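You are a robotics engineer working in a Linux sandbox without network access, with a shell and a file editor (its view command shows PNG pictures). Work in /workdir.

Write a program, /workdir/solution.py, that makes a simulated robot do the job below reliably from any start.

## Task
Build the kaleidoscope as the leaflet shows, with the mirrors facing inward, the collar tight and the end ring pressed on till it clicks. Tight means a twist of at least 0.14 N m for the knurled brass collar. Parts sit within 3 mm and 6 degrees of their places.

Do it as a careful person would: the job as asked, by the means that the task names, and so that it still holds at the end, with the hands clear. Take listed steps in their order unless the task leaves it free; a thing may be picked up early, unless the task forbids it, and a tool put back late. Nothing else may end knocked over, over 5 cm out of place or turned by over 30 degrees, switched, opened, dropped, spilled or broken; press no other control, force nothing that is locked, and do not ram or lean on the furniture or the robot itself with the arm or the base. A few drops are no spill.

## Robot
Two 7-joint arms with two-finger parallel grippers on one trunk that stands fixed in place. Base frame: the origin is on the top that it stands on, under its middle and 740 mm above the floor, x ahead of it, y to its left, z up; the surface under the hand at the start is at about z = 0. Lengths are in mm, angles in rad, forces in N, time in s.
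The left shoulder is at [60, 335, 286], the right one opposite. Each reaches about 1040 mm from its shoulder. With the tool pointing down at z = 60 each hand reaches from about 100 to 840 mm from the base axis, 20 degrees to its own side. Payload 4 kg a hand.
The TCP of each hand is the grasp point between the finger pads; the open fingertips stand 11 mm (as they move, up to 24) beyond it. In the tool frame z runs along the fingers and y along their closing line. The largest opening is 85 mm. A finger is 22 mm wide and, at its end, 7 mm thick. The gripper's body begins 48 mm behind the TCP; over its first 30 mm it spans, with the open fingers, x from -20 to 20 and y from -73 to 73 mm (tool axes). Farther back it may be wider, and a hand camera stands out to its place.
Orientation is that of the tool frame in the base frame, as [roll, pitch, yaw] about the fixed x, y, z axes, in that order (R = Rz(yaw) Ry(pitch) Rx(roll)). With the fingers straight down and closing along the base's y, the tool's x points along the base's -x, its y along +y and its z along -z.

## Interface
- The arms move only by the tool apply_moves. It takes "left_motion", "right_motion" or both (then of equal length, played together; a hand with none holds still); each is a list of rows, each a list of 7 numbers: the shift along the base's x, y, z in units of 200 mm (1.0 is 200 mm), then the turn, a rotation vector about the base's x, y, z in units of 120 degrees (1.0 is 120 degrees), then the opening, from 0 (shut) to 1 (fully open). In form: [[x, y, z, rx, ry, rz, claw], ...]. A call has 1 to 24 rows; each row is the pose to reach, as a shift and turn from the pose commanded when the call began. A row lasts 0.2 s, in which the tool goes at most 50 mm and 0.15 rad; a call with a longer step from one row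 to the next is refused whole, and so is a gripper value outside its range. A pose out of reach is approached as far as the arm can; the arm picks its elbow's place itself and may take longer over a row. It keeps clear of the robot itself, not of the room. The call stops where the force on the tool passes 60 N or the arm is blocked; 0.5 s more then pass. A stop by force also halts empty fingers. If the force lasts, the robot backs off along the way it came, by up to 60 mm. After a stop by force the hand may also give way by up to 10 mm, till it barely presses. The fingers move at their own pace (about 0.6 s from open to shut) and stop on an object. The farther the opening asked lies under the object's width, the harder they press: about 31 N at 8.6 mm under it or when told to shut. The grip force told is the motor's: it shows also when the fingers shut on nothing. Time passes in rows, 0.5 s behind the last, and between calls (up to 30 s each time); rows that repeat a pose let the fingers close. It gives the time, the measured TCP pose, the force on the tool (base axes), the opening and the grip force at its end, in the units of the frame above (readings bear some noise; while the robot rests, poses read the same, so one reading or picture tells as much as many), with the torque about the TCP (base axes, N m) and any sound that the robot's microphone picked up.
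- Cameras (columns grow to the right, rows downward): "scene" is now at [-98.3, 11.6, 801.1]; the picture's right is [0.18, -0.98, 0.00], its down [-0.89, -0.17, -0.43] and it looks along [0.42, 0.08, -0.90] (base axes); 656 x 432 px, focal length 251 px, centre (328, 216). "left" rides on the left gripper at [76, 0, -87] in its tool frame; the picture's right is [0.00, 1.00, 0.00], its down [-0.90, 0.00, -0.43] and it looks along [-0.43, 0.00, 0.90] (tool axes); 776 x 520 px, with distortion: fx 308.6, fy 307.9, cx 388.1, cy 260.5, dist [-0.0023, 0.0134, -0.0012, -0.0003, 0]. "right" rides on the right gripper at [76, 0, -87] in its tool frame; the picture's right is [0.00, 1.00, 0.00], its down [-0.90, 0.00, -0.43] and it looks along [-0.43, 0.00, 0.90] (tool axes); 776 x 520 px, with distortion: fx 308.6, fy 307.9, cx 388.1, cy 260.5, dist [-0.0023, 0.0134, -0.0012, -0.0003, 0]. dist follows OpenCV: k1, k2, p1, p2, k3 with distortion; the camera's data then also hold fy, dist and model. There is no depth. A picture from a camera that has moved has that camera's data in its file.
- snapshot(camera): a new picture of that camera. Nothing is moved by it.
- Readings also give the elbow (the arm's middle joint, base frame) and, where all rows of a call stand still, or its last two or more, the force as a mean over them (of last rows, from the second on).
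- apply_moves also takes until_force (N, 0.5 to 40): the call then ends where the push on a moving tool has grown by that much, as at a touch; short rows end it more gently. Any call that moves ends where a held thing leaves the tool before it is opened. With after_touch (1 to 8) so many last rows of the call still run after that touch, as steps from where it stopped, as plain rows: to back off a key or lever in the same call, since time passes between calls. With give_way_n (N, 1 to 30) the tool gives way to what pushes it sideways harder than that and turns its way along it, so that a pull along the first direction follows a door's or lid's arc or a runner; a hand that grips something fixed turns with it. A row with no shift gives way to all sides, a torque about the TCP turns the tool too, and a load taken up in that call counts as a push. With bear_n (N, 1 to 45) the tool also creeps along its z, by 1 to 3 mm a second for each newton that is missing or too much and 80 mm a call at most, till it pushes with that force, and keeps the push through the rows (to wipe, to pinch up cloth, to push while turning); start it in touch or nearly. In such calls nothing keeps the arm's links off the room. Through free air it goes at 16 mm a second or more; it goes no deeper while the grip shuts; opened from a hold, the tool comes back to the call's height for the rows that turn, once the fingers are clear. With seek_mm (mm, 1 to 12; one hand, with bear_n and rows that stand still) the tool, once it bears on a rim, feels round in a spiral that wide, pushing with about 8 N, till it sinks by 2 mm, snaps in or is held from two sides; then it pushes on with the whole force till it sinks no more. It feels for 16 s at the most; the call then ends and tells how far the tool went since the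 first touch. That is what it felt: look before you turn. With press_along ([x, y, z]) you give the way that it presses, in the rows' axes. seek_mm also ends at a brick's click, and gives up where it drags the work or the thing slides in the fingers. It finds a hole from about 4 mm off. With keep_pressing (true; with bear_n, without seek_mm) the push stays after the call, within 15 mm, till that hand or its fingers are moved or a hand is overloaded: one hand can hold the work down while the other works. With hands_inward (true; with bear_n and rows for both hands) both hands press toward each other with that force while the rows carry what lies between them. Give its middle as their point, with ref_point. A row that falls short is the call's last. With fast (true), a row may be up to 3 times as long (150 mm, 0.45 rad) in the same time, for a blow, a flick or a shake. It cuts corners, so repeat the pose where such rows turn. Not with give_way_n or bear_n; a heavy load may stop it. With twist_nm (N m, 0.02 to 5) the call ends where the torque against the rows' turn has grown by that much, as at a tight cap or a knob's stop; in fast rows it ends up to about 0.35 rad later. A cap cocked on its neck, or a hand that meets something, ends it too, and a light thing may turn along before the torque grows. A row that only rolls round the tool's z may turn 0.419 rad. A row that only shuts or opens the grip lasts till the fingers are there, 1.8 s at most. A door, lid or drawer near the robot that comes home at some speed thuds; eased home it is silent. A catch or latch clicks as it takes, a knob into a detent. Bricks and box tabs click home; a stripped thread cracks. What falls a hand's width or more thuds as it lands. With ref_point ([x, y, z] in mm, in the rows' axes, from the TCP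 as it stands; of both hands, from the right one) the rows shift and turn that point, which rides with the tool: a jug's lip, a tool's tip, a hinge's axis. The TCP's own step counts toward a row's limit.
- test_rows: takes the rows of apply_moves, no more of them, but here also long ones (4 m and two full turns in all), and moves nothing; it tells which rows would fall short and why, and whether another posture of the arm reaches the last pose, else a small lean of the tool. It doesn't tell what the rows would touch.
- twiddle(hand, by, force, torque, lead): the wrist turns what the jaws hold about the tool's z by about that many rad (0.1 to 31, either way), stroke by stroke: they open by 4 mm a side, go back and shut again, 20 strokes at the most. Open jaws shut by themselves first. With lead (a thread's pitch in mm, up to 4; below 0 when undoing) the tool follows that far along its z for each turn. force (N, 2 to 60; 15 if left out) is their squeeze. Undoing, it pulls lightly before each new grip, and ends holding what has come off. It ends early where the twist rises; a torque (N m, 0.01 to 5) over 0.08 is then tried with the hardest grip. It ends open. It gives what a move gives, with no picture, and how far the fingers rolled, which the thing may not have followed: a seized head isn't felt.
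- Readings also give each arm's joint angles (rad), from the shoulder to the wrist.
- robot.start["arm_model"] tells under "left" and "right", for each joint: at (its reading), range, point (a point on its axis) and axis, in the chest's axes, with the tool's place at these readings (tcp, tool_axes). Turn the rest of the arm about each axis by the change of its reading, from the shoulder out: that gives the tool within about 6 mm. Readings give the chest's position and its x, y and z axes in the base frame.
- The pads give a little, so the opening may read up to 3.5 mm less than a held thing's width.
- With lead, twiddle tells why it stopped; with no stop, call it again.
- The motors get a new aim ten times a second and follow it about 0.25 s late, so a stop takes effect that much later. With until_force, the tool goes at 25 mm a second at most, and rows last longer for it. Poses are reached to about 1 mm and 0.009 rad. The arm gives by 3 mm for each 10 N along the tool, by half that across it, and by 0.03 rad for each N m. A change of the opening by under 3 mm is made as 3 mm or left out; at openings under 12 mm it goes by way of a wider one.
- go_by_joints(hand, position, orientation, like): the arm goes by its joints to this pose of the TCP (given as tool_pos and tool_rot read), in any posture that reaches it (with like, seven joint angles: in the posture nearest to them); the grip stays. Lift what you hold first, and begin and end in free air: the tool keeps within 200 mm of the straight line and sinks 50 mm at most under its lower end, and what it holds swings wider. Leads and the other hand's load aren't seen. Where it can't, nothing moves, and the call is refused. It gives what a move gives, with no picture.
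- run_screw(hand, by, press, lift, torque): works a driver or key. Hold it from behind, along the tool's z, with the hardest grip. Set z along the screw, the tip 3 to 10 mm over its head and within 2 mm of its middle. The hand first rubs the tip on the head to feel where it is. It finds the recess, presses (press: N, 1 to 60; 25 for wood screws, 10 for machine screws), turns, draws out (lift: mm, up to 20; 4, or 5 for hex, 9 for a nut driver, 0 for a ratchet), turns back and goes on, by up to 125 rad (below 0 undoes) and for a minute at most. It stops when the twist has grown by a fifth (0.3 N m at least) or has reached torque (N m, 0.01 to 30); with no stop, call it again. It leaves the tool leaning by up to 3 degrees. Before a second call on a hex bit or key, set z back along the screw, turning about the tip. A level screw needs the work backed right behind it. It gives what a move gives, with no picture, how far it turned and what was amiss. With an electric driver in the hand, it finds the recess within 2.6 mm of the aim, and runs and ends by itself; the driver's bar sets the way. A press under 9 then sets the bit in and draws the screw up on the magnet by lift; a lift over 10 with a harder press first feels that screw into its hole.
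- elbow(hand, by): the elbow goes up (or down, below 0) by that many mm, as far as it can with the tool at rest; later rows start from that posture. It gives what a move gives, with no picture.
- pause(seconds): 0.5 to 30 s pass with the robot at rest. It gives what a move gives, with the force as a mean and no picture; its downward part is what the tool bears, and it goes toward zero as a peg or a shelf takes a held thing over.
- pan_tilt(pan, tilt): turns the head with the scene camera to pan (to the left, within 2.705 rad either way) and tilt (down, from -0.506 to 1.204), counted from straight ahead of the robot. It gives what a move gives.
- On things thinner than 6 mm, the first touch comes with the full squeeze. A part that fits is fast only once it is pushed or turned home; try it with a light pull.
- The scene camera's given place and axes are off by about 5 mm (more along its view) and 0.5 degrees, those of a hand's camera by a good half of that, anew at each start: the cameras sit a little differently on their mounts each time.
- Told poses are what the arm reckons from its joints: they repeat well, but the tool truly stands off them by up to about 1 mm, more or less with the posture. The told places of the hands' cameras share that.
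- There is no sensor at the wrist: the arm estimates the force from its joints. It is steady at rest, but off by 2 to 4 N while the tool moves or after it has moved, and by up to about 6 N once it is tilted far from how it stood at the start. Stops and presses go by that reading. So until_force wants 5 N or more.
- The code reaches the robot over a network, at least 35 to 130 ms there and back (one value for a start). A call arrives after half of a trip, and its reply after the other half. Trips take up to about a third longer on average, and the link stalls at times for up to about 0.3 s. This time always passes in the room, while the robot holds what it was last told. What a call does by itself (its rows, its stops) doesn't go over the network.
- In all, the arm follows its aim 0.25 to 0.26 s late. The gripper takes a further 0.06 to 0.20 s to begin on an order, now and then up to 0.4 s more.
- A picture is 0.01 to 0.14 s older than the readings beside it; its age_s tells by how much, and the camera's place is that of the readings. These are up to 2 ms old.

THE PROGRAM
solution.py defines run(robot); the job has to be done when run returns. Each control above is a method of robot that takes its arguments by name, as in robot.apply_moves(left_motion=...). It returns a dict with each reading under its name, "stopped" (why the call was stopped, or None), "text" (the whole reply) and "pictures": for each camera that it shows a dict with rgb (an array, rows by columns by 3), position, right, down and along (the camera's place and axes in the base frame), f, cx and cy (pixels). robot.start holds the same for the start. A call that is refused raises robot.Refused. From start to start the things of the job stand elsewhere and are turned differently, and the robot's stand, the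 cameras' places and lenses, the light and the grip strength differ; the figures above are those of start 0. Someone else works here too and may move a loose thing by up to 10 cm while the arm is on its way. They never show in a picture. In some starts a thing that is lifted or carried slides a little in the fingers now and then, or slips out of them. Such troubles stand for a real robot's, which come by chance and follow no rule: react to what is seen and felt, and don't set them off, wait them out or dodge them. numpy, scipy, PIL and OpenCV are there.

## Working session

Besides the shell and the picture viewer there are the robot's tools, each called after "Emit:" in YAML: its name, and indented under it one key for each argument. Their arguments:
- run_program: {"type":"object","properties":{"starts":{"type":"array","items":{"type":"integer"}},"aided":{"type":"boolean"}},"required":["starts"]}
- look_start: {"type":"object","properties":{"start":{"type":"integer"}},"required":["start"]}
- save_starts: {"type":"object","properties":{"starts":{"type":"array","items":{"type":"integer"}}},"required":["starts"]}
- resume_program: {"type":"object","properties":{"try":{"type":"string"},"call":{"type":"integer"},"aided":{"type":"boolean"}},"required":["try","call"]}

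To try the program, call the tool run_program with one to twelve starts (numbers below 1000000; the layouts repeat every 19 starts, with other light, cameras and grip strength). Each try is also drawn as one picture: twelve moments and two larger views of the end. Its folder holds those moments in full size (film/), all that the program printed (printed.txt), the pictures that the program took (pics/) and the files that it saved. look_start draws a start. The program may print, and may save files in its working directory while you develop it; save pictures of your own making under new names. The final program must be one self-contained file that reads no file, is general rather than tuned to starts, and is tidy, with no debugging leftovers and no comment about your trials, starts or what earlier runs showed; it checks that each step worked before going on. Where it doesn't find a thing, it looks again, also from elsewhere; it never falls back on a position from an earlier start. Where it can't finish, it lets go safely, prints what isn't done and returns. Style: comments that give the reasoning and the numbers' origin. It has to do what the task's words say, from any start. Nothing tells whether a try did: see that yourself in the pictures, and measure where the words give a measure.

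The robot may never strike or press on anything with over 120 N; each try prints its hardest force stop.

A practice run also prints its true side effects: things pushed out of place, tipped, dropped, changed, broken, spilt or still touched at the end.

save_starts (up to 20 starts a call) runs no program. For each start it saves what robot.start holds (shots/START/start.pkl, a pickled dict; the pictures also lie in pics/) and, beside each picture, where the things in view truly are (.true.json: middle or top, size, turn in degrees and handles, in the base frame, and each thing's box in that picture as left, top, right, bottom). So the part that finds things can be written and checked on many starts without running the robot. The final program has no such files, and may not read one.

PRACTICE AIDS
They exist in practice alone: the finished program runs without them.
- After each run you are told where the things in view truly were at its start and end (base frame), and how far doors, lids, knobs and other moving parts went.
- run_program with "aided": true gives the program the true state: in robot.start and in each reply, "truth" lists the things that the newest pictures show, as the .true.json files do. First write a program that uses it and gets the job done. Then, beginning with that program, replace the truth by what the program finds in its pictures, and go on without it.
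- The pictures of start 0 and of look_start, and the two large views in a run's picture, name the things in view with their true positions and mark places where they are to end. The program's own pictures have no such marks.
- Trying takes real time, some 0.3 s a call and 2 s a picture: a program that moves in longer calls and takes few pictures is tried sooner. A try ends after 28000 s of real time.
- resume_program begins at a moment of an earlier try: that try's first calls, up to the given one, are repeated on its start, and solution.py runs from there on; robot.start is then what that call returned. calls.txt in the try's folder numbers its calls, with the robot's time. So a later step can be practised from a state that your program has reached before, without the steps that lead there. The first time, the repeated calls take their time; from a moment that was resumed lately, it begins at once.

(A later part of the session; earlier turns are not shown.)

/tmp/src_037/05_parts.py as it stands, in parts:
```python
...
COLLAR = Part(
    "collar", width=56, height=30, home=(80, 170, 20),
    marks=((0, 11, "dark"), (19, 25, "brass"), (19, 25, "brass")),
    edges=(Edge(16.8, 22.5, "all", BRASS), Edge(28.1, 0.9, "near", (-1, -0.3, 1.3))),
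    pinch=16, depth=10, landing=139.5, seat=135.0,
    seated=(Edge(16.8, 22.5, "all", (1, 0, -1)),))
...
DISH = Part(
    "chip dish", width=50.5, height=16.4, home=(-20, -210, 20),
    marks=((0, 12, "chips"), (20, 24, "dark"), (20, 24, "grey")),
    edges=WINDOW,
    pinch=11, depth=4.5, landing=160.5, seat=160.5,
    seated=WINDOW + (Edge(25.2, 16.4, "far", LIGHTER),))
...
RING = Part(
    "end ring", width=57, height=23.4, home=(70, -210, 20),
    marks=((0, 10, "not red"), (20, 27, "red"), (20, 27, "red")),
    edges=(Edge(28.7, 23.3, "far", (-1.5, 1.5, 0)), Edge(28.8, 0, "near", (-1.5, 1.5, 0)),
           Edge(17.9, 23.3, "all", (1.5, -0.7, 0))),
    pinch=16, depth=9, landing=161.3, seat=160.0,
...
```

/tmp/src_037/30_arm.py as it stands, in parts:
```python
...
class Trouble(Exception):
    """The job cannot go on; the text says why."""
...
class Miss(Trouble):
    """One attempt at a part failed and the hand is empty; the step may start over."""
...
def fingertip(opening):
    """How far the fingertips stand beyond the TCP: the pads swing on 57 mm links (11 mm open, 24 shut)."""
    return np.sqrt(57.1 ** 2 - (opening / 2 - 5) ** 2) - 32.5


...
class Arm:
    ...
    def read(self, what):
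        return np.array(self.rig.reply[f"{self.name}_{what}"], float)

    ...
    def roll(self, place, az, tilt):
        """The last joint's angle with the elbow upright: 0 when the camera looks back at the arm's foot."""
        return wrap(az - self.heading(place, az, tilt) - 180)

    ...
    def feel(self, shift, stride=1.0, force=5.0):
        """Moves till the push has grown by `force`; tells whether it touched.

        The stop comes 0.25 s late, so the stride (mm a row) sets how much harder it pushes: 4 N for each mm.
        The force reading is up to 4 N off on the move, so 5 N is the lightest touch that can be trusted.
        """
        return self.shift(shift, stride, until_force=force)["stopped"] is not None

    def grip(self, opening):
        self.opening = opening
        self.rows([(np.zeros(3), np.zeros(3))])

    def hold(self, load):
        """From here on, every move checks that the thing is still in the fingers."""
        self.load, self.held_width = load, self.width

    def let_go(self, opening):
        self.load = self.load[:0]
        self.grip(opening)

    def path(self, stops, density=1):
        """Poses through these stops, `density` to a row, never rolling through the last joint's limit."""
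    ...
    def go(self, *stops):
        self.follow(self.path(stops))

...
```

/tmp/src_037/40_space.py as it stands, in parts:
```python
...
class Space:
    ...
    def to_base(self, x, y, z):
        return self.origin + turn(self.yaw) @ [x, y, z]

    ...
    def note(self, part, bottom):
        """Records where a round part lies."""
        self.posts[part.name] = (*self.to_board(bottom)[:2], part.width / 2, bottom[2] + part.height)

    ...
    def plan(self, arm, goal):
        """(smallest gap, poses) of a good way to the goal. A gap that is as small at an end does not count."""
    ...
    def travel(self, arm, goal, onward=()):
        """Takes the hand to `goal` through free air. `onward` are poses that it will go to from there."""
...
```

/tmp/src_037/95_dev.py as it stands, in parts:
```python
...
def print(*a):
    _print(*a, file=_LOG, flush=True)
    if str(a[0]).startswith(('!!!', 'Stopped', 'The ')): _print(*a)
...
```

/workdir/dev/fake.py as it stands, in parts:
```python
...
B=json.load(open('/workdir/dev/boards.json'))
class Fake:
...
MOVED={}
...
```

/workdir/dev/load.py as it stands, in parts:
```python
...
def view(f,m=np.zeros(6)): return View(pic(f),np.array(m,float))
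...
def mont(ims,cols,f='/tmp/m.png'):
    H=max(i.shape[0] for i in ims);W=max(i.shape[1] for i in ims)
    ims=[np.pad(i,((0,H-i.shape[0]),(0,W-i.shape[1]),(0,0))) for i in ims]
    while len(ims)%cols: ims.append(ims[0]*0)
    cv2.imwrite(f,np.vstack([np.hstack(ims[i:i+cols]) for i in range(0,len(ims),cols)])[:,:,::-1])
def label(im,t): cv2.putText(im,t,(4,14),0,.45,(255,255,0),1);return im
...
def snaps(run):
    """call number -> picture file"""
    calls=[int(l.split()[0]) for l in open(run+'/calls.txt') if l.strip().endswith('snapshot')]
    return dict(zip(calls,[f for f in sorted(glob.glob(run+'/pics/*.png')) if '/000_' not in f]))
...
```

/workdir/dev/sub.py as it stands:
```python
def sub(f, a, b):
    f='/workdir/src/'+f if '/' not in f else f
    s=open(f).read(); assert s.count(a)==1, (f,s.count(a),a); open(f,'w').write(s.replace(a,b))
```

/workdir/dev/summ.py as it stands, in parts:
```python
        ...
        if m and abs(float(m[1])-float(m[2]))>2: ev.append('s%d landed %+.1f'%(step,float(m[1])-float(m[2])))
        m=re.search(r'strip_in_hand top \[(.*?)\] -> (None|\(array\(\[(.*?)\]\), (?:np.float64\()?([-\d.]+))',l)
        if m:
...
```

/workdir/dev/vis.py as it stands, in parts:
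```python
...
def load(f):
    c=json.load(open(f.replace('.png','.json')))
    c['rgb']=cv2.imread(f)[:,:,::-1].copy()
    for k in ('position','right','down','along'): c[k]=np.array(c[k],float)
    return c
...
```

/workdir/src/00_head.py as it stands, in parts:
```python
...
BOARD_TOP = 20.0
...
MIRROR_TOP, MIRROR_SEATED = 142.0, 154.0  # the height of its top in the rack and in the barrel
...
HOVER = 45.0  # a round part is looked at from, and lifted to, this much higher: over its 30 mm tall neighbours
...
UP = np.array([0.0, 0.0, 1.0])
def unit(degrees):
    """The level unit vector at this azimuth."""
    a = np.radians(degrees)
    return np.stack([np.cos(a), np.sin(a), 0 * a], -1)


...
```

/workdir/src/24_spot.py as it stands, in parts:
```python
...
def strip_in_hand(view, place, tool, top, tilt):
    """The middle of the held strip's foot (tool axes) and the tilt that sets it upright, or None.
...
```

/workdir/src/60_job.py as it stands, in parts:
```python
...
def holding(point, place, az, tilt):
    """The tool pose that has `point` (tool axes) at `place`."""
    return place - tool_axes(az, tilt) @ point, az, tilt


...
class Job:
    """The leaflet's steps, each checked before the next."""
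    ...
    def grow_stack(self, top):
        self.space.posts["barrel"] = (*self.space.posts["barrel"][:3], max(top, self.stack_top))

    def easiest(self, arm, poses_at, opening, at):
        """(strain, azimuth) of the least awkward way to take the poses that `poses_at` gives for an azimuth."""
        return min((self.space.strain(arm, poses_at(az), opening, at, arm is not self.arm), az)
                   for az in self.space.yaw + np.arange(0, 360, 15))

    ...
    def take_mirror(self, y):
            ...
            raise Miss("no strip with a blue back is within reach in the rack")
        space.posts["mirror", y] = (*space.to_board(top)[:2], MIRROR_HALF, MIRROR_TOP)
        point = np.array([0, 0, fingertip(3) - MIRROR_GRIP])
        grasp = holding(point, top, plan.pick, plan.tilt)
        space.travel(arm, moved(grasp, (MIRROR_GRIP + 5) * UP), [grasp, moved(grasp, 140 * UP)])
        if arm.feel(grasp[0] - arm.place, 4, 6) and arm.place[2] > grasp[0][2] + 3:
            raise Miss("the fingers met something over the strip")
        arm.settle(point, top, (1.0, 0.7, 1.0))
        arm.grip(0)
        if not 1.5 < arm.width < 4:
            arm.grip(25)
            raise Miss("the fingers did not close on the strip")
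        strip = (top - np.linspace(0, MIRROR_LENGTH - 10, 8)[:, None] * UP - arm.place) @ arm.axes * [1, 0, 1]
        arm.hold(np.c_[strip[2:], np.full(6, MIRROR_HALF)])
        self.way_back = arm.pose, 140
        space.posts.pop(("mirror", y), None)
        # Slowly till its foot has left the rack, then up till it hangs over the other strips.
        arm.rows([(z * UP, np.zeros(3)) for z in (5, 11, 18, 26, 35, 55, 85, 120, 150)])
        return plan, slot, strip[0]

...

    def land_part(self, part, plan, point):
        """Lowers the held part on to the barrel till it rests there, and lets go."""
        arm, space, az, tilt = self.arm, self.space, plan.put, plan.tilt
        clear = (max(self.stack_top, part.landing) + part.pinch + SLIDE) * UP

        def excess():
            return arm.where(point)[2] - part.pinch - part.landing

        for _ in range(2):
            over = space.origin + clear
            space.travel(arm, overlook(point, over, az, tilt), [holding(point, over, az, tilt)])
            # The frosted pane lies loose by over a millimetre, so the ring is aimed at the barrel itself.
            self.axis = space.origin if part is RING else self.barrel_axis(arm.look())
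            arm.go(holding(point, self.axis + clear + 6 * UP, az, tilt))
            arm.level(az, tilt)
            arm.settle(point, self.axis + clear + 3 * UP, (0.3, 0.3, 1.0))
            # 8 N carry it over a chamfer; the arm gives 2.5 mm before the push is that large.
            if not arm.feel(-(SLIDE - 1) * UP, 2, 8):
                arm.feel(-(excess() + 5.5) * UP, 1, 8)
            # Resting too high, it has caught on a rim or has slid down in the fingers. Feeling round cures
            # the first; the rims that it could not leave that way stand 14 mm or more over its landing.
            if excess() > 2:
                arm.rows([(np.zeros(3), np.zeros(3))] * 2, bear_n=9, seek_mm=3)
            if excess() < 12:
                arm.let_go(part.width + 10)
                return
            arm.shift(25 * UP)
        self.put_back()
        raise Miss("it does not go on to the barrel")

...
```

View /tmp/m.png

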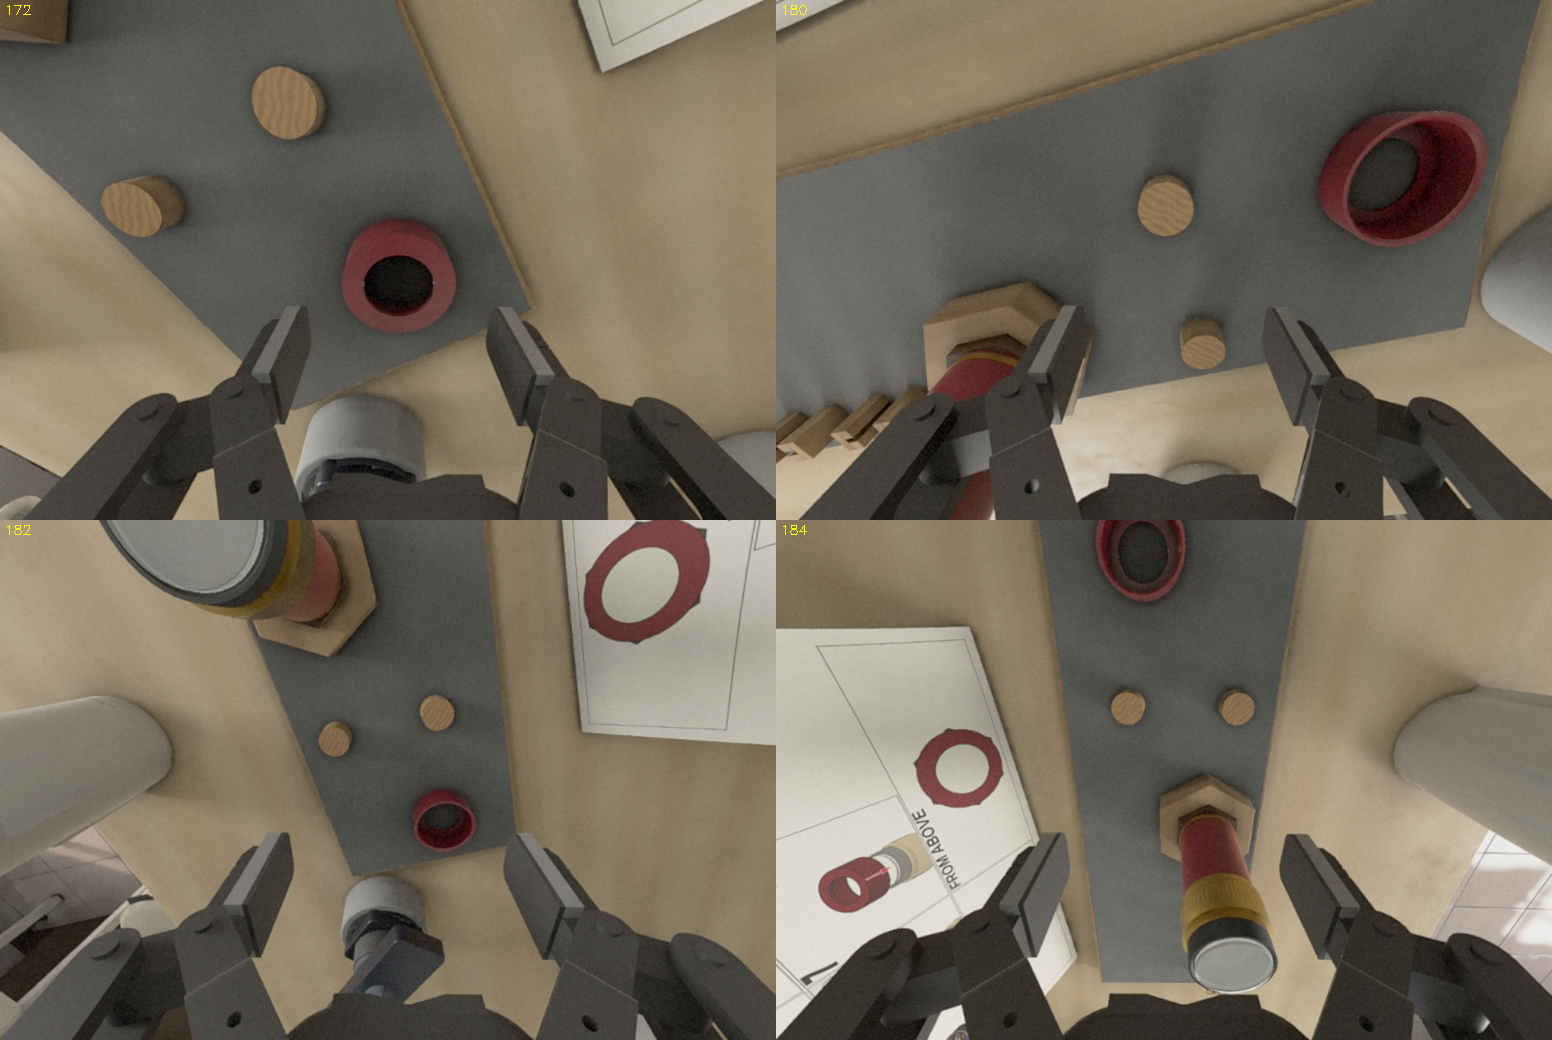

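```bash
cd /workdir && for n in 116 123 128; do echo "--- $n"; awk "/=== step 4/,/=== step 5/" runs/039_start$n/log.txt | grep -E "strip_in_hand|TOUCH|fit_round|settle|find_strip" | sed 's/array//; s/np.float64//' | cut -c1-110; done
cat > /tmp/a.py <<'E'
exec(open('/workdir/dev/load.py').read())
_le=line_end;LOG=[]
def line_end(view, corner, along, across, reach):
    r=_le(view, corner, along, across, reach);LOG.append((corner,r,along));return r
for run in sorted(glob.glob('runs/03[56789]_start*')):
    V=pickle.load(open(run+'/vision.pkl','rb'));S=snaps(run)
    looks={v['call']:v for v in V if v['kind']=='look'};o=[]
    for c in V:
        if c['kind']=='strip_in_hand' and c['args'][3]==20:
            LOG.clear();v=view(S[c['call']],looks[c['call']]['mount']);r=strip_in_hand(v,*c['args'])
            o.append('%.1f'%float(((LOG[0][1]-LOG[0][0])@LOG[0][2]-16)*-.45))
    if o: print(run[5:],o,end='; ')
E
python3 /tmp/a.py
```

```text
--- 116
    find_strip [0.03 0.04 0.  ] 
    settle #58 err [-0.03 -0.15  0.48] 
    strip_in_hand top [ 0.1   0.   -5.14] -> (([ 41.39,   0.76, 109.66]), (19.780677721093646)) 
    fit_round [ 190.27 -300.46  142.  ] q0.85 g-0.01 d [-0.09  0.29] 
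    settle #70 err [-0.17 -0.03  0.1 ] 
    find_strip [-0.32 -0.41  0.  ] 
--- 123
    find_strip [ 0.24 -0.39  0.  ] 
    settle #56 err [-0.22  0.03 -0.93] 
    strip_in_hand top [-0.24 -0.   -5.24] -> (([ 43.23,  -0.68, 108.75]), (20.873665860111167)) 
    fit_round [ 189.85 -300.21  142.  ] q0.75 g0.18 d [ 0.45 -0.81] 
    settle #70 err [-0.    0.1   0.13] 
#71 L t120 n12 uf5 [ 178.9 -304.3  259.4] az-89.7 tl19.8 roll168 q7 -155 sw13  F [-2.6, -0.8, 1.7] w 2.9 TOUCH
    strip_in_hand top [-0.24 -0.   -5.24] -> (([ 43.64,  -0.6 , 108.6 ]), (21.077379267433688)) 
    fit_round [ 189.78 -299.98  142.  ] q0.75 g0.06 d [ 0.38 -0.57] 
    settle #79 err [-0.27  0.05  0.17] 
#80 L t131 n12 uf5 [ 178.7 -301.3  258.8] az-90.0 tl21.2 roll167 q7 -153 sw12  F [-0.8, -0.1, 2.2] w 2.9 TOUCH
    strip_in_hand top [-0.24 -0.   -5.24] -> (([ 43.65,  -0.71, 108.59]), (21.083895462295732)) 
    fit_round [ 189.63 -299.96  142.  ] q0.76 g0.09 d [ 0.22 -0.55] 
    settle #84 err [ 0.02  0.06 -0.52] 
#85 L t139 n12 uf5 [ 178.7 -302.   259.2] az-90.1 tl20.9 roll167 q7 -154 sw12  F [0.2, 0.4, 2.0] w 2.9 TOUCH
    strip_in_hand top [-0.24 -0.   -5.24] -> (([ 43.75,  -0.28, 108.56]), (21.133154572446365)) 
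    fit_round [ 189.96 -299.8   142.  ] q0.74 g0.07 d [ 0.55 -0.39] 
    settle #89 err [-0.   -0.11  0.17] 
#90 L t146 n12 uf5 [ 178.7 -301.9  258.9] az-90.1 tl21.3 roll167 q7 -153 sw11  F [-1.4, 0.8, 4.0] w 2.9 TOUCH
    strip_in_hand top [-0.24 -0.   -5.24] -> (([ 43.82,  -0.46, 108.53]), (21.170388999830177)) 
    fit_round [ 189.85 -299.73  142.  ] q0.76 g0.09 d [ 0.45 -0.32] 
    settle #94 err [-0.31 -0.08 -0.53] 
    find_strip [ 1.13 -0.87  0.  ] 
--- 128
    find_strip [ 0.02 -2.12  0.  ] 
    settle #65 err [0.38 0.23 0.57] 
    strip_in_hand top [ 0.56 -0.   -5.11] -> (([ 40.81,   0.08, 110.06]), (19.264151430473383)) 
    fit_round [ 190.13 -302.54  142.  ] q0.75 g0.06 d [-0.12 -1.43] 
    settle #75 err [-0.09 -0.03  0.22] 
#76 L t124 n12 uf5 [ 178.9 -303.5  259.6] az-90.0 tl20.0 roll167 q7 -153 sw13  F [0.0, 0.7, -0.3] w 2.7 TOUCH
    strip_in_hand top [ 0.56 -0.   -5.11] -> (([ 41.6 ,   0.25, 109.78]), (19.657831878391903)) 
    fit_round [ 190.44 -301.62  142.  ] q0.81 g-0.02 d [ 0.19 -0.5 ] 
    settle #91 err [ 0.09  0.02 -0.49] 
#92 L t144 n12 uf5 [ 178.4 -303.8  259.6] az-89.6 tl20.0 roll168 q7 -154 sw13  F [0.7, 0.9, -0.3] w 2.7 TOUCH
    strip_in_hand top [ 0.56 -0.   -5.11] -> (([ 41.22,  -0.27, 109.92]), (19.470203054302853)) 
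    fit_round [ 190.09 -301.77  142.  ] q0.82 g0.01 d [-0.16 -0.66] 
    settle #98 err [0.34 0.14 0.61] 
#99 L t155 n12 uf5 [ 179.7 -303.5  259.6] az-89.7 tl20.0 roll168 q7 -154 sw13  F [0.4, 0.7, 1.1] w 2.7 TOUCH
    strip_in_hand top [ 0.56 -0.   -5.11] -> (([ 41.25,   0.49, 109.91]), (19.484735515216595)) 
    fit_round [ 190.53 -301.74  142.  ] q0.76 g-0.03 d [ 0.28 -0.63] 
    settle #106 err [ 0.04 -0.05 -0.29] 
#107 L t166 n12 uf5 [ 178.6 -303.9  259.5] az-89.7 tl20.0 roll168 q7 -154 sw13  F [0.0, -0.7, 0.4] w 2.7 TOUCH
    strip_in_hand top [ 0.56 -0.   -5.11] -> (([ 41.49,   0.28, 109.82]), (19.60412466779112)) 
    fit_round [ 190.2  -301.44  142.  ] q0.78 g-0.09 d [-0.05 -0.32] 
    settle #113 err [-0.31  0.09  0.31] 
    find_strip [2.74 0.04 0.  ] 
#120 L t188 n20 uf8 [ 179.2 -294.7  180.1] az-89.7 tl20.0 roll167 q7 -150 sw12  F [0.1, 0.1, 0.7] w 0.0 TOUCH
    find_strip [ 0.85 -0.04  0.  ] 
035_start59 ['-0.6', '-0.9']; 035_start66 ['0.5']; 036_start71 ['1.0', '1.2']; 036_start72 ['0.3']; 036_start74 ['0.1']; 036_start78 ['-0.3']; 036_start85 ['12.3']; 037_start104 ['0.2', '0.4']; 037_start74 ['-0.1', '-0.2']; 037_start90 ['0.5']; 037_start91 ['0.6']; 037_start93 ['-0.7', '-1.5']; 037_start97 ['-0.6', '-0.5']; 038_start109 ['-0.7']; 038_start110 ['3.2', '3.1']; 038_start112 ['2.0', '0.8']; 039_start116 ['-0.1']; 039_start123 ['-0.0', '0.5', '0.7', '0.5', '0.7']; 039_start128 ['-1.3', '-0.2', '-0.8', '-0.8', '-0.2']; 
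```

```bash
cd /workdir && for f in $(grep -l "slipped out" runs/0[0-3]*_start*/log.txt runs/0[0-2]*_start*/printed.txt 2>/dev/null | grep -v "runs/03[34]" | xargs -n1 dirname | sort -u); do g=$f/log.txt; [ -f $g ] || g=$f/printed.txt; awk -v n=${f#runs/} '/=== step/{s=$3} /slipped out/&&/MISS/{m=1; printf "%s step %s: ", n, s} m&&/spot |find_strip|Stopped/{print substr($0,1,110); m=0}' $g; done; cat dev/x_dropround.py; grep -l "nowhere\|does not" runs/03[34]_start*/log.txt | while read f; do echo $f $(grep Stopped $f | cut -c1-70); done
```

```text
024_start2 step :     find_strip [ 0.26 -0.38  0.  ] 
025_start2 step 4:     find_strip [-0.3  -1.15  0.  ] 
030_start16 step 2:     find_strip [-0.02 -0.01  0.  ] 
030_start2 step 3:     find_strip [-0.55 -0.21  0.  ] 
030_start22 step 2:     find_strip [ 0.61 -0.3   0.  ] 
030_start36 step 2:     find_strip [ 0.98 -0.39  0.  ] 
031_start33 step 5:     spot collar [ 270.3  -128.72   20.  ] q0.94 g0.07 board [ 80.12 170.36  20.  ] 
031_start47 step 5:     spot collar [ 245.17 -137.72   20.  ] q0.99 g-0.16 board [ 56.7  162.33  20.  ] 
035_start56 step 2:     find_strip [-0.35  0.03  0.  ] 
035_start67 step 2:     find_strip [ 0.05 -0.08  0.  ] 
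036_start69 step 5:     spot collar [452.65 282.92  20.  ] q0.89 g0.09 board [ 79.45 170.65  20.  ] 
037_start104 step 5:     spot collar [ 260.99 -129.54   20.  ] q0.93 g-0.24 board [ 71.84 170.73  20.  ] 
038_start87 step 5:     spot collar [450.6  353.05  20.  ] q0.95 g0.16 board [ 80.04 167.79  20.  ] 
039_start128 step 5:     spot collar [ 269.44 -131.73   20.  ] q0.99 g-0.09 board [ 79.78 169.11  20.  ] 
039_start98 step 9:     spot end ring NONE 
039_start99 step 3:     find_strip [ 0.84 -0.97  0.  ] 

# experiment: let go of each round part once, early on its way
_R = np.random.default_rng()
Job.fit_mirror = lambda s, y: None
_DONE = set()
_land = Job.land_part
def _land2(self, part, plan, point):
    arm, space = self.arm, self.space
    if part.name not in _DONE:
        _DONE.add(part.name)
        clear = (max(self.stack_top, part.landing) + part.pinch + SLIDE) * UP
        n = _R.choice([0, 0, 1, 2, 4, 6])
        if n: arm.follow(space.plan(arm, overlook(point, space.origin + clear, plan.put, plan.tilt))[1][:n])
        else: arm.shift(-_R.uniform(0, 20) * UP)
        at = space.to_board(arm.where(point)) - [0, 0, part.pinch]
        arm.let_go(part.width + 10)
        self.rig.call('pause', seconds=1)
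        arm.look()
        print('!!! dropped', part.name, at.round(), [(space.to_board(np.array(t['centre'])).round().tolist(), t.get('tilt')) for t in self.rig.reply['truth'] if part.name.split()[0] in t['name']])
        raise Slip('test')
    return _land(self, part, plan, point)
Job.land_part = _land2
runs/033_start3/log.txt Stopped at clear pane: it is nowhere in sight. Not done: clear pane, c
runs/033_start4/log.txt Stopped at frosted pane: it is nowhere in sight. Not done: frosted pan
runs/033_start6/log.txt Stopped at frosted pane: it is nowhere in sight. Not done: frosted pan
runs/034_start1/log.txt Stopped at collar: it is nowhere in sight. Not done: collar, clear pan
runs/034_start11/log.txt Stopped at frosted pane: it is nowhere in sight. Not done: frosted pan
runs/034_start4/log.txt Stopped at chip dish: it is nowhere in sight. Not done: chip dish, fro
runs/034_start5/log.txt Stopped at collar: it is nowhere in sight. Not done: collar, clear pan
runs/034_start8/log.txt Stopped at end ring: it is nowhere in sight. Not done: end ring.
runs/034_start9/log.txt Stopped at collar: it is nowhere in sight. Not done: collar, clear pan
```

```bash
cd /workdir && grep -h "dropped" runs/034_start{1,5,9,4}/log.txt | cut -c1-160; cat > /tmp/a.py <<'E'
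exec(open('/workdir/dev/load.py').read())
ims=[]
for run in ('034_start1','034_start5','034_start9','034_start4'):
    s=snaps('/workdir/runs/'+run)
    for c in sorted(s)[-10:-8]:
        im=np.ascontiguousarray((np.clip(cv2.imread(s[c])[:,:,::-1]/255,0,1)**.7*255).astype(np.uint8))
        ims.append(label(im[:400,60:716].copy(),run+' '+str(c)))
mont(ims,2)
E
python3 /tmp/a.py
```

```text
!!! dropped collar off 5 [ -0.   4. 185.] [([18.0, 88.0, 35.0], 180)]
!!! dropped collar off 12 [ -4.  11. 186.] [([-147.0, -46.0, 15.0], 180)]
!!! dropped collar off 12 [  3.  11. 187.] [([26.0, 83.0, 35.0], 180)]
!!! dropped collar off 12 [ -0.  12. 186.] [([64.0, 123.0, 35.0], 0)]
!!! dropped clear pane off 0 [ -1.  -0. 204.] [([1.0, -5.0, 164.0], 18)]
!!! dropped chip dish off 45 [ 38. -21. 217.] [([49.0, -28.0, 42.0], 140)]
```

View /tmp/m.png

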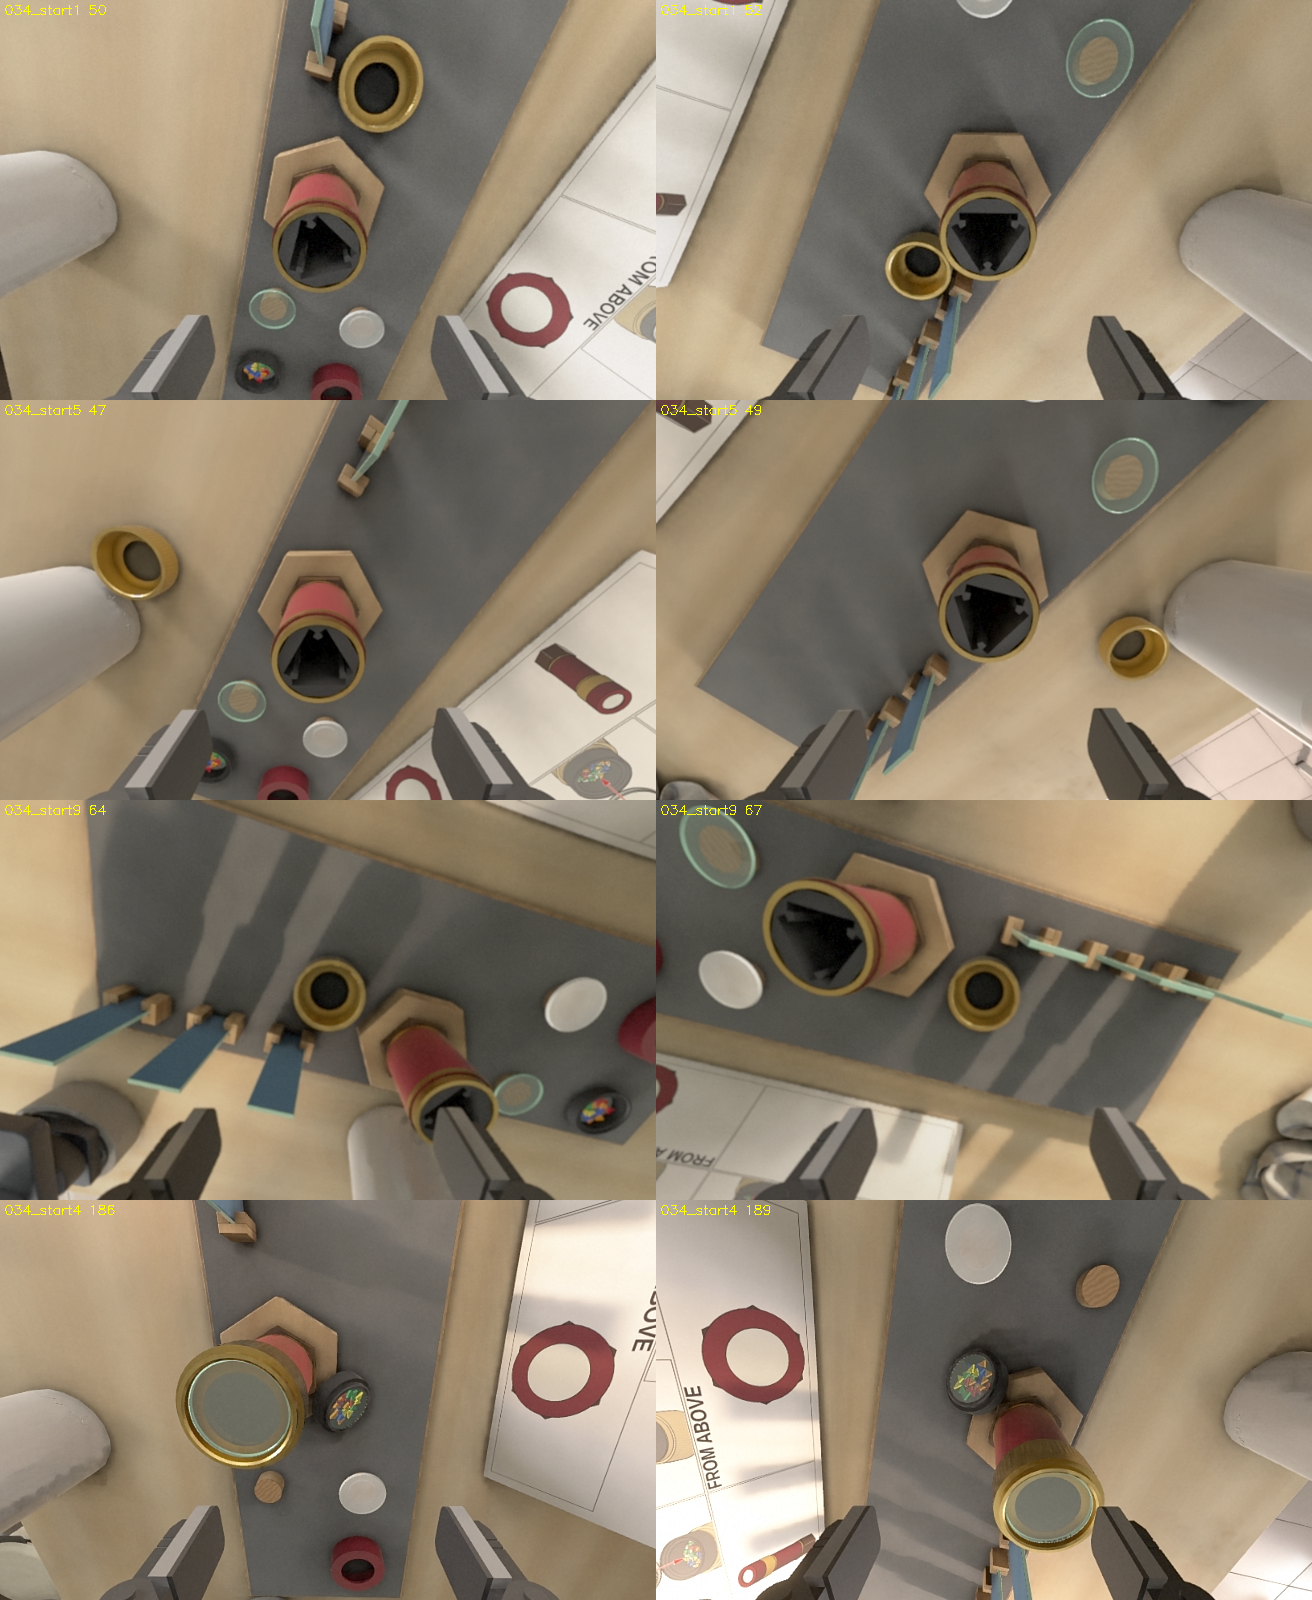

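```bash
cd /workdir && cp -r src /tmp/src_039 && python3 - <<'E'
import sys; sys.path.insert(0,'dev')
from sub import sub
sub('src/30_arm.py','''    def hold(self, load):''','''    def shut_on(self, width, tolerance):
        """Shuts the fingers on a thing of this width; opens them again if it is not between them."""
        opening = self.opening
        self.grip(0)
        if abs(self.width - width) > tolerance:
            self.grip(opening)
            raise Miss("the fingers did not close on it")

    def hold(self, load):''')
sub('src/60_job.py','''        arm.grip(0)
        if not 1.5 < arm.width < 4:
            arm.grip(25)
            raise Miss("the fingers did not close on the strip")
''','''        arm.shut_on(2.8, 1.2)
''')
sub('src/60_job.py','''        arm.grip(0)
        if abs(arm.width - part.width) > 2.5:
            arm.grip(min(85, part.width + 16))
            raise Miss("the fingers did not close on it")
''','''        arm.shut_on(part.width, 2.5)
''')
sub('src/60_job.py','''    def land_part(self, part, plan, point):''','''    def turn_over(self, part, plan, point):
        """Turns the held part over on a free spot of the board: two quarter turns, with a new grip between them."""
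        arm, space, opening = self.arm, self.space, part.width + 14
        # The hand swings further to the side that has no camera. Holding the part 7 mm behind the fingertips
        # and 14 mm over its lower face, it keeps them just clear of the board at either end.
        first, last, height = 35, -55, 14
        pivot = np.array([0, 0, fingertip(part.width) - 7])

        def swing_at(place):
            return self.easiest(arm, lambda az: [holding(pivot, place + height * UP, az, tilt)
                                                 for tilt in np.linspace(first, last, 4)], opening, [part.name])

        place = min((space.to_base(x, y, BOARD_TOP) for x in (20, 55, 90) for y in range(-240, 241, 40)), key=swing_at)
        strain, az = swing_at(place)
        if np.isinf(strain):
            raise Trouble("it lies upside down, and there is no room to turn it")
        space.travel(arm, holding(point, place + (part.pinch + HOVER) * UP, az, plan.tilt))
        arm.feel(-(HOVER + 3) * UP, 3, 6)
        arm.let_go(opening)
        space.note(part, place)
        for before, after in ((height, part.width / 2), (part.width / 2, height)):
            arm.go(holding(pivot, place + before * UP, az, first))
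            arm.shut_on(part.width, 2.5)
            arm.hold(np.array([[*pivot, part.width / 2]]))
            arm.go(*(holding(pivot, place + HOVER * UP, az, tilt) for tilt in (first, last)))
            arm.feel((after - 3 - HOVER) * UP, 2, 6)
            arm.let_go(opening)
            space.note(part, place)
            # On its side, the face that is to end lowest looks along az.
            place = place + (part.height - 2 * height) * unit(az)
        arm.go(*(holding(pivot, place + (height + HOVER) * UP, az, tilt) for tilt in (last, 0)))

    def land_part(self, part, plan, point):''')
E
cat > /tmp/f.py <<'E'
import sys
args=sys.argv[1:]; sys.argv=sys.argv[:1]
exec(open('/workdir/dev/fake.py').read().split("if __name__")[0])
Job.fit_mirror=lambda s,y:(s.space.posts.pop(('mirror',y)),s.grow_stack(MIRROR_SEATED))
_land=Job.land_part;DONE=set()
def land(s,part,plan,point):
    if part in (COLLAR,DISH,RING) and part.name not in DONE:
        DONE.add(part.name);t=time.time()
        s.turn_over(part,plan,point);p=s.space.posts[part.name];MOVED[part.name]=(*p[:2],20)
        R.log.append('TURN %s %s at %s az %.0f roll %.0f %.1fs'%(part.name,s.arm.name,np.array(p[:2]),s.arm.az,s.arm.roll(*s.arm.pose),time.time()-t))
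        raise Miss('turned')
    return _land(s,part,plan,point)
Job.land_part=land
_e=Job.easiest
for n in args:
    DONE.clear();MOVED.clear();b=np.array(B[n]);R=Fake(n);print('start',n,end=' ');run(R);print('   ',R.least,'\n    '.join(l for l in R.log if l.startswith(('TURN','GAP'))))
E
python3 /tmp/f.py 0 5 2 9
```

```text
start 0 The kaleidoscope is built.
    [ 23.  99.  99.  23. 168.  39. 161. 144.] TURN collar left at [ 89. 242.] az 60 roll -120 2.9s
    TURN chip dish left at [ 90. 188.] az 45 roll -128 3.4s
    TURN end ring left at [ 90. 195.] az 45 roll -130 2.1s
start 5 The kaleidoscope is built.
    [ 10.  99.  99.  25. 145.  66.  97. 248.] TURN collar left at [ 89. 242.] az 60 roll -129 1.6s
    TURN chip dish left at [ 93. 149.] az 60 roll -118 1.6s
    TURN end ring left at [ 91. 236.] az 60 roll -127 1.7s
start 2 The kaleidoscope is built.
    [ 5. 99. 99.  9. 16. 71.  8. 22.] TURN collar left at [ 90. 242.] az 90 roll -30 1.3s
    TURN chip dish right at [ 87. 131.] az -75 roll 66 1.0s
    TURN end ring right at [  91. -236.] az -105 roll 117 1.1s
start 9 The kaleidoscope is built.
    [ 6. 99. 99.  8. 15. 71.  8. 22.] TURN collar left at [ 90. 242.] az -270 roll -30 1.3s
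    TURN chip dish right at [ 87. 131.] az -75 roll 66 2.7s
    TURN end ring right at [  91. -236.] az -105 roll 117 1.0s
```

```bash
cd /workdir && ls src dev && wc -l src/* && cat dev/build.sh && diff -r src /tmp/src_039
```

```text
dev:
boards.json
build.sh
cover.py
dbg.py
entry.py
fake.py
fake_moved.py
lib0.py
lib1.py
lib2.py
load.py
mont.py
plot.py
prof.py
sub.py
summ.py
t_board.py
t_dish.py
t_dish2.py
t_end.py
t_end2.py
t_foot.py
t_held.py
t_m.py
t_plan.py
t_probe.py
t_rim.py
t_seat.py
t_spot.py
t_v.py
vis.py
x_drop.py
x_dropbarrel.py
x_dropround.py

src:
00_head.py
05_parts.py
10_view.py
20_board.py
22_fit.py
24_spot.py
30_arm.py
40_space.py
60_job.py
95_dev.py
   63 src/00_head.py
   66 src/05_parts.py
   64 src/10_view.py
   47 src/20_board.py
   98 src/22_fit.py
  164 src/24_spot.py
  304 src/30_arm.py
  197 src/40_space.py
  585 src/60_job.py
  111 src/95_dev.py
 1699 total
#!/bin/sh
# build.sh [final | STATE.pkl [extra.py]]
cd /workdir
if [ "$1" = final ]; then cat src/[0-8]*.py > solution.py; else cat src/[0-9]*.py > solution.py
  if [ -n "$1" ] && [ "$1" != - ]; then python3 -c "import sys;print('RESUME =',open(sys.argv[1],'rb').read())" $1 >> solution.py; fi
  if [ -n "$2" ]; then cat $2 >> solution.py; fi
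fi
python3 -m py_compile solution.py && wc -l solution.py; rm -rf __pycache__
diff -r src/30_arm.py /tmp/src_039/30_arm.py
189,196d188
<     def shut_on(self, width, tolerance):
<         """Shuts the fingers on a thing of this width; opens them again if it is not between them."""
<         opening = self.opening
<         self.grip(0)
<         if abs(self.width - width) > tolerance:
<             self.grip(opening)
<             raise Miss("the fingers did not close on it")
< 
diff -r src/60_job.py /tmp/src_039/60_job.py
226c226,229
<         arm.shut_on(2.8, 1.2)
---
>         arm.grip(0)
>         if not 1.5 < arm.width < 4:
>             arm.grip(25)
>             raise Miss("the fingers did not close on the strip")
373c376,379
<         arm.shut_on(part.width, 2.5)
---
>         arm.grip(0)
>         if abs(arm.width - part.width) > 2.5:
>             arm.grip(min(85, part.width + 16))
>             raise Miss("the fingers did not close on it")
380,411d385
< 
<     def turn_over(self, part, plan, point):
<         """Turns the held part over on a free spot of the board: two quarter turns, with a new grip between them."""
<         arm, space, opening = self.arm, self.space, part.width + 14
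<         # The hand swings further to the side that has no camera. Holding the part 7 mm behind the fingertips
<         # and 14 mm over its lower face, it keeps them just clear of the board at either end.
<         first, last, height = 35, -55, 14
<         pivot = np.array([0, 0, fingertip(part.width) - 7])
< 
<         def swing_at(place):
<             return self.easiest(arm, lambda az: [holding(pivot, place + height * UP, az, tilt)
<                                                  for tilt in np.linspace(first, last, 4)], opening, [part.name])
< 
<         place = min((space.to_base(x, y, BOARD_TOP) for x in (20, 55, 90) for y in range(-240, 241, 40)), key=swing_at)
<         strain, az = swing_at(place)
<         if np.isinf(strain):
<             raise Trouble("it lies upside down, and there is no room to turn it")
<         space.travel(arm, holding(point, place + (part.pinch + HOVER) * UP, az, plan.tilt))
<         arm.feel(-(HOVER + 3) * UP, 3, 6)
<         arm.let_go(opening)
<         space.note(part, place)
<         for before, after in ((height, part.width / 2), (part.width / 2, height)):
<             arm.go(holding(pivot, place + before * UP, az, first))
<             arm.shut_on(part.width, 2.5)
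<             arm.hold(np.array([[*pivot, part.width / 2]]))
<             arm.go(*(holding(pivot, place + HOVER * UP, az, tilt) for tilt in (first, last)))
<             arm.feel((after - 3 - HOVER) * UP, 2, 6)
<             arm.let_go(opening)
<             space.note(part, place)
<             # On its side, the face that is to end lowest looks along az.
<             place = place + (part.height - 2 * height) * unit(az)
<         arm.go(*(holding(pivot, place + (height + HOVER) * UP, az, tilt) for tilt in (last, 0)))
```

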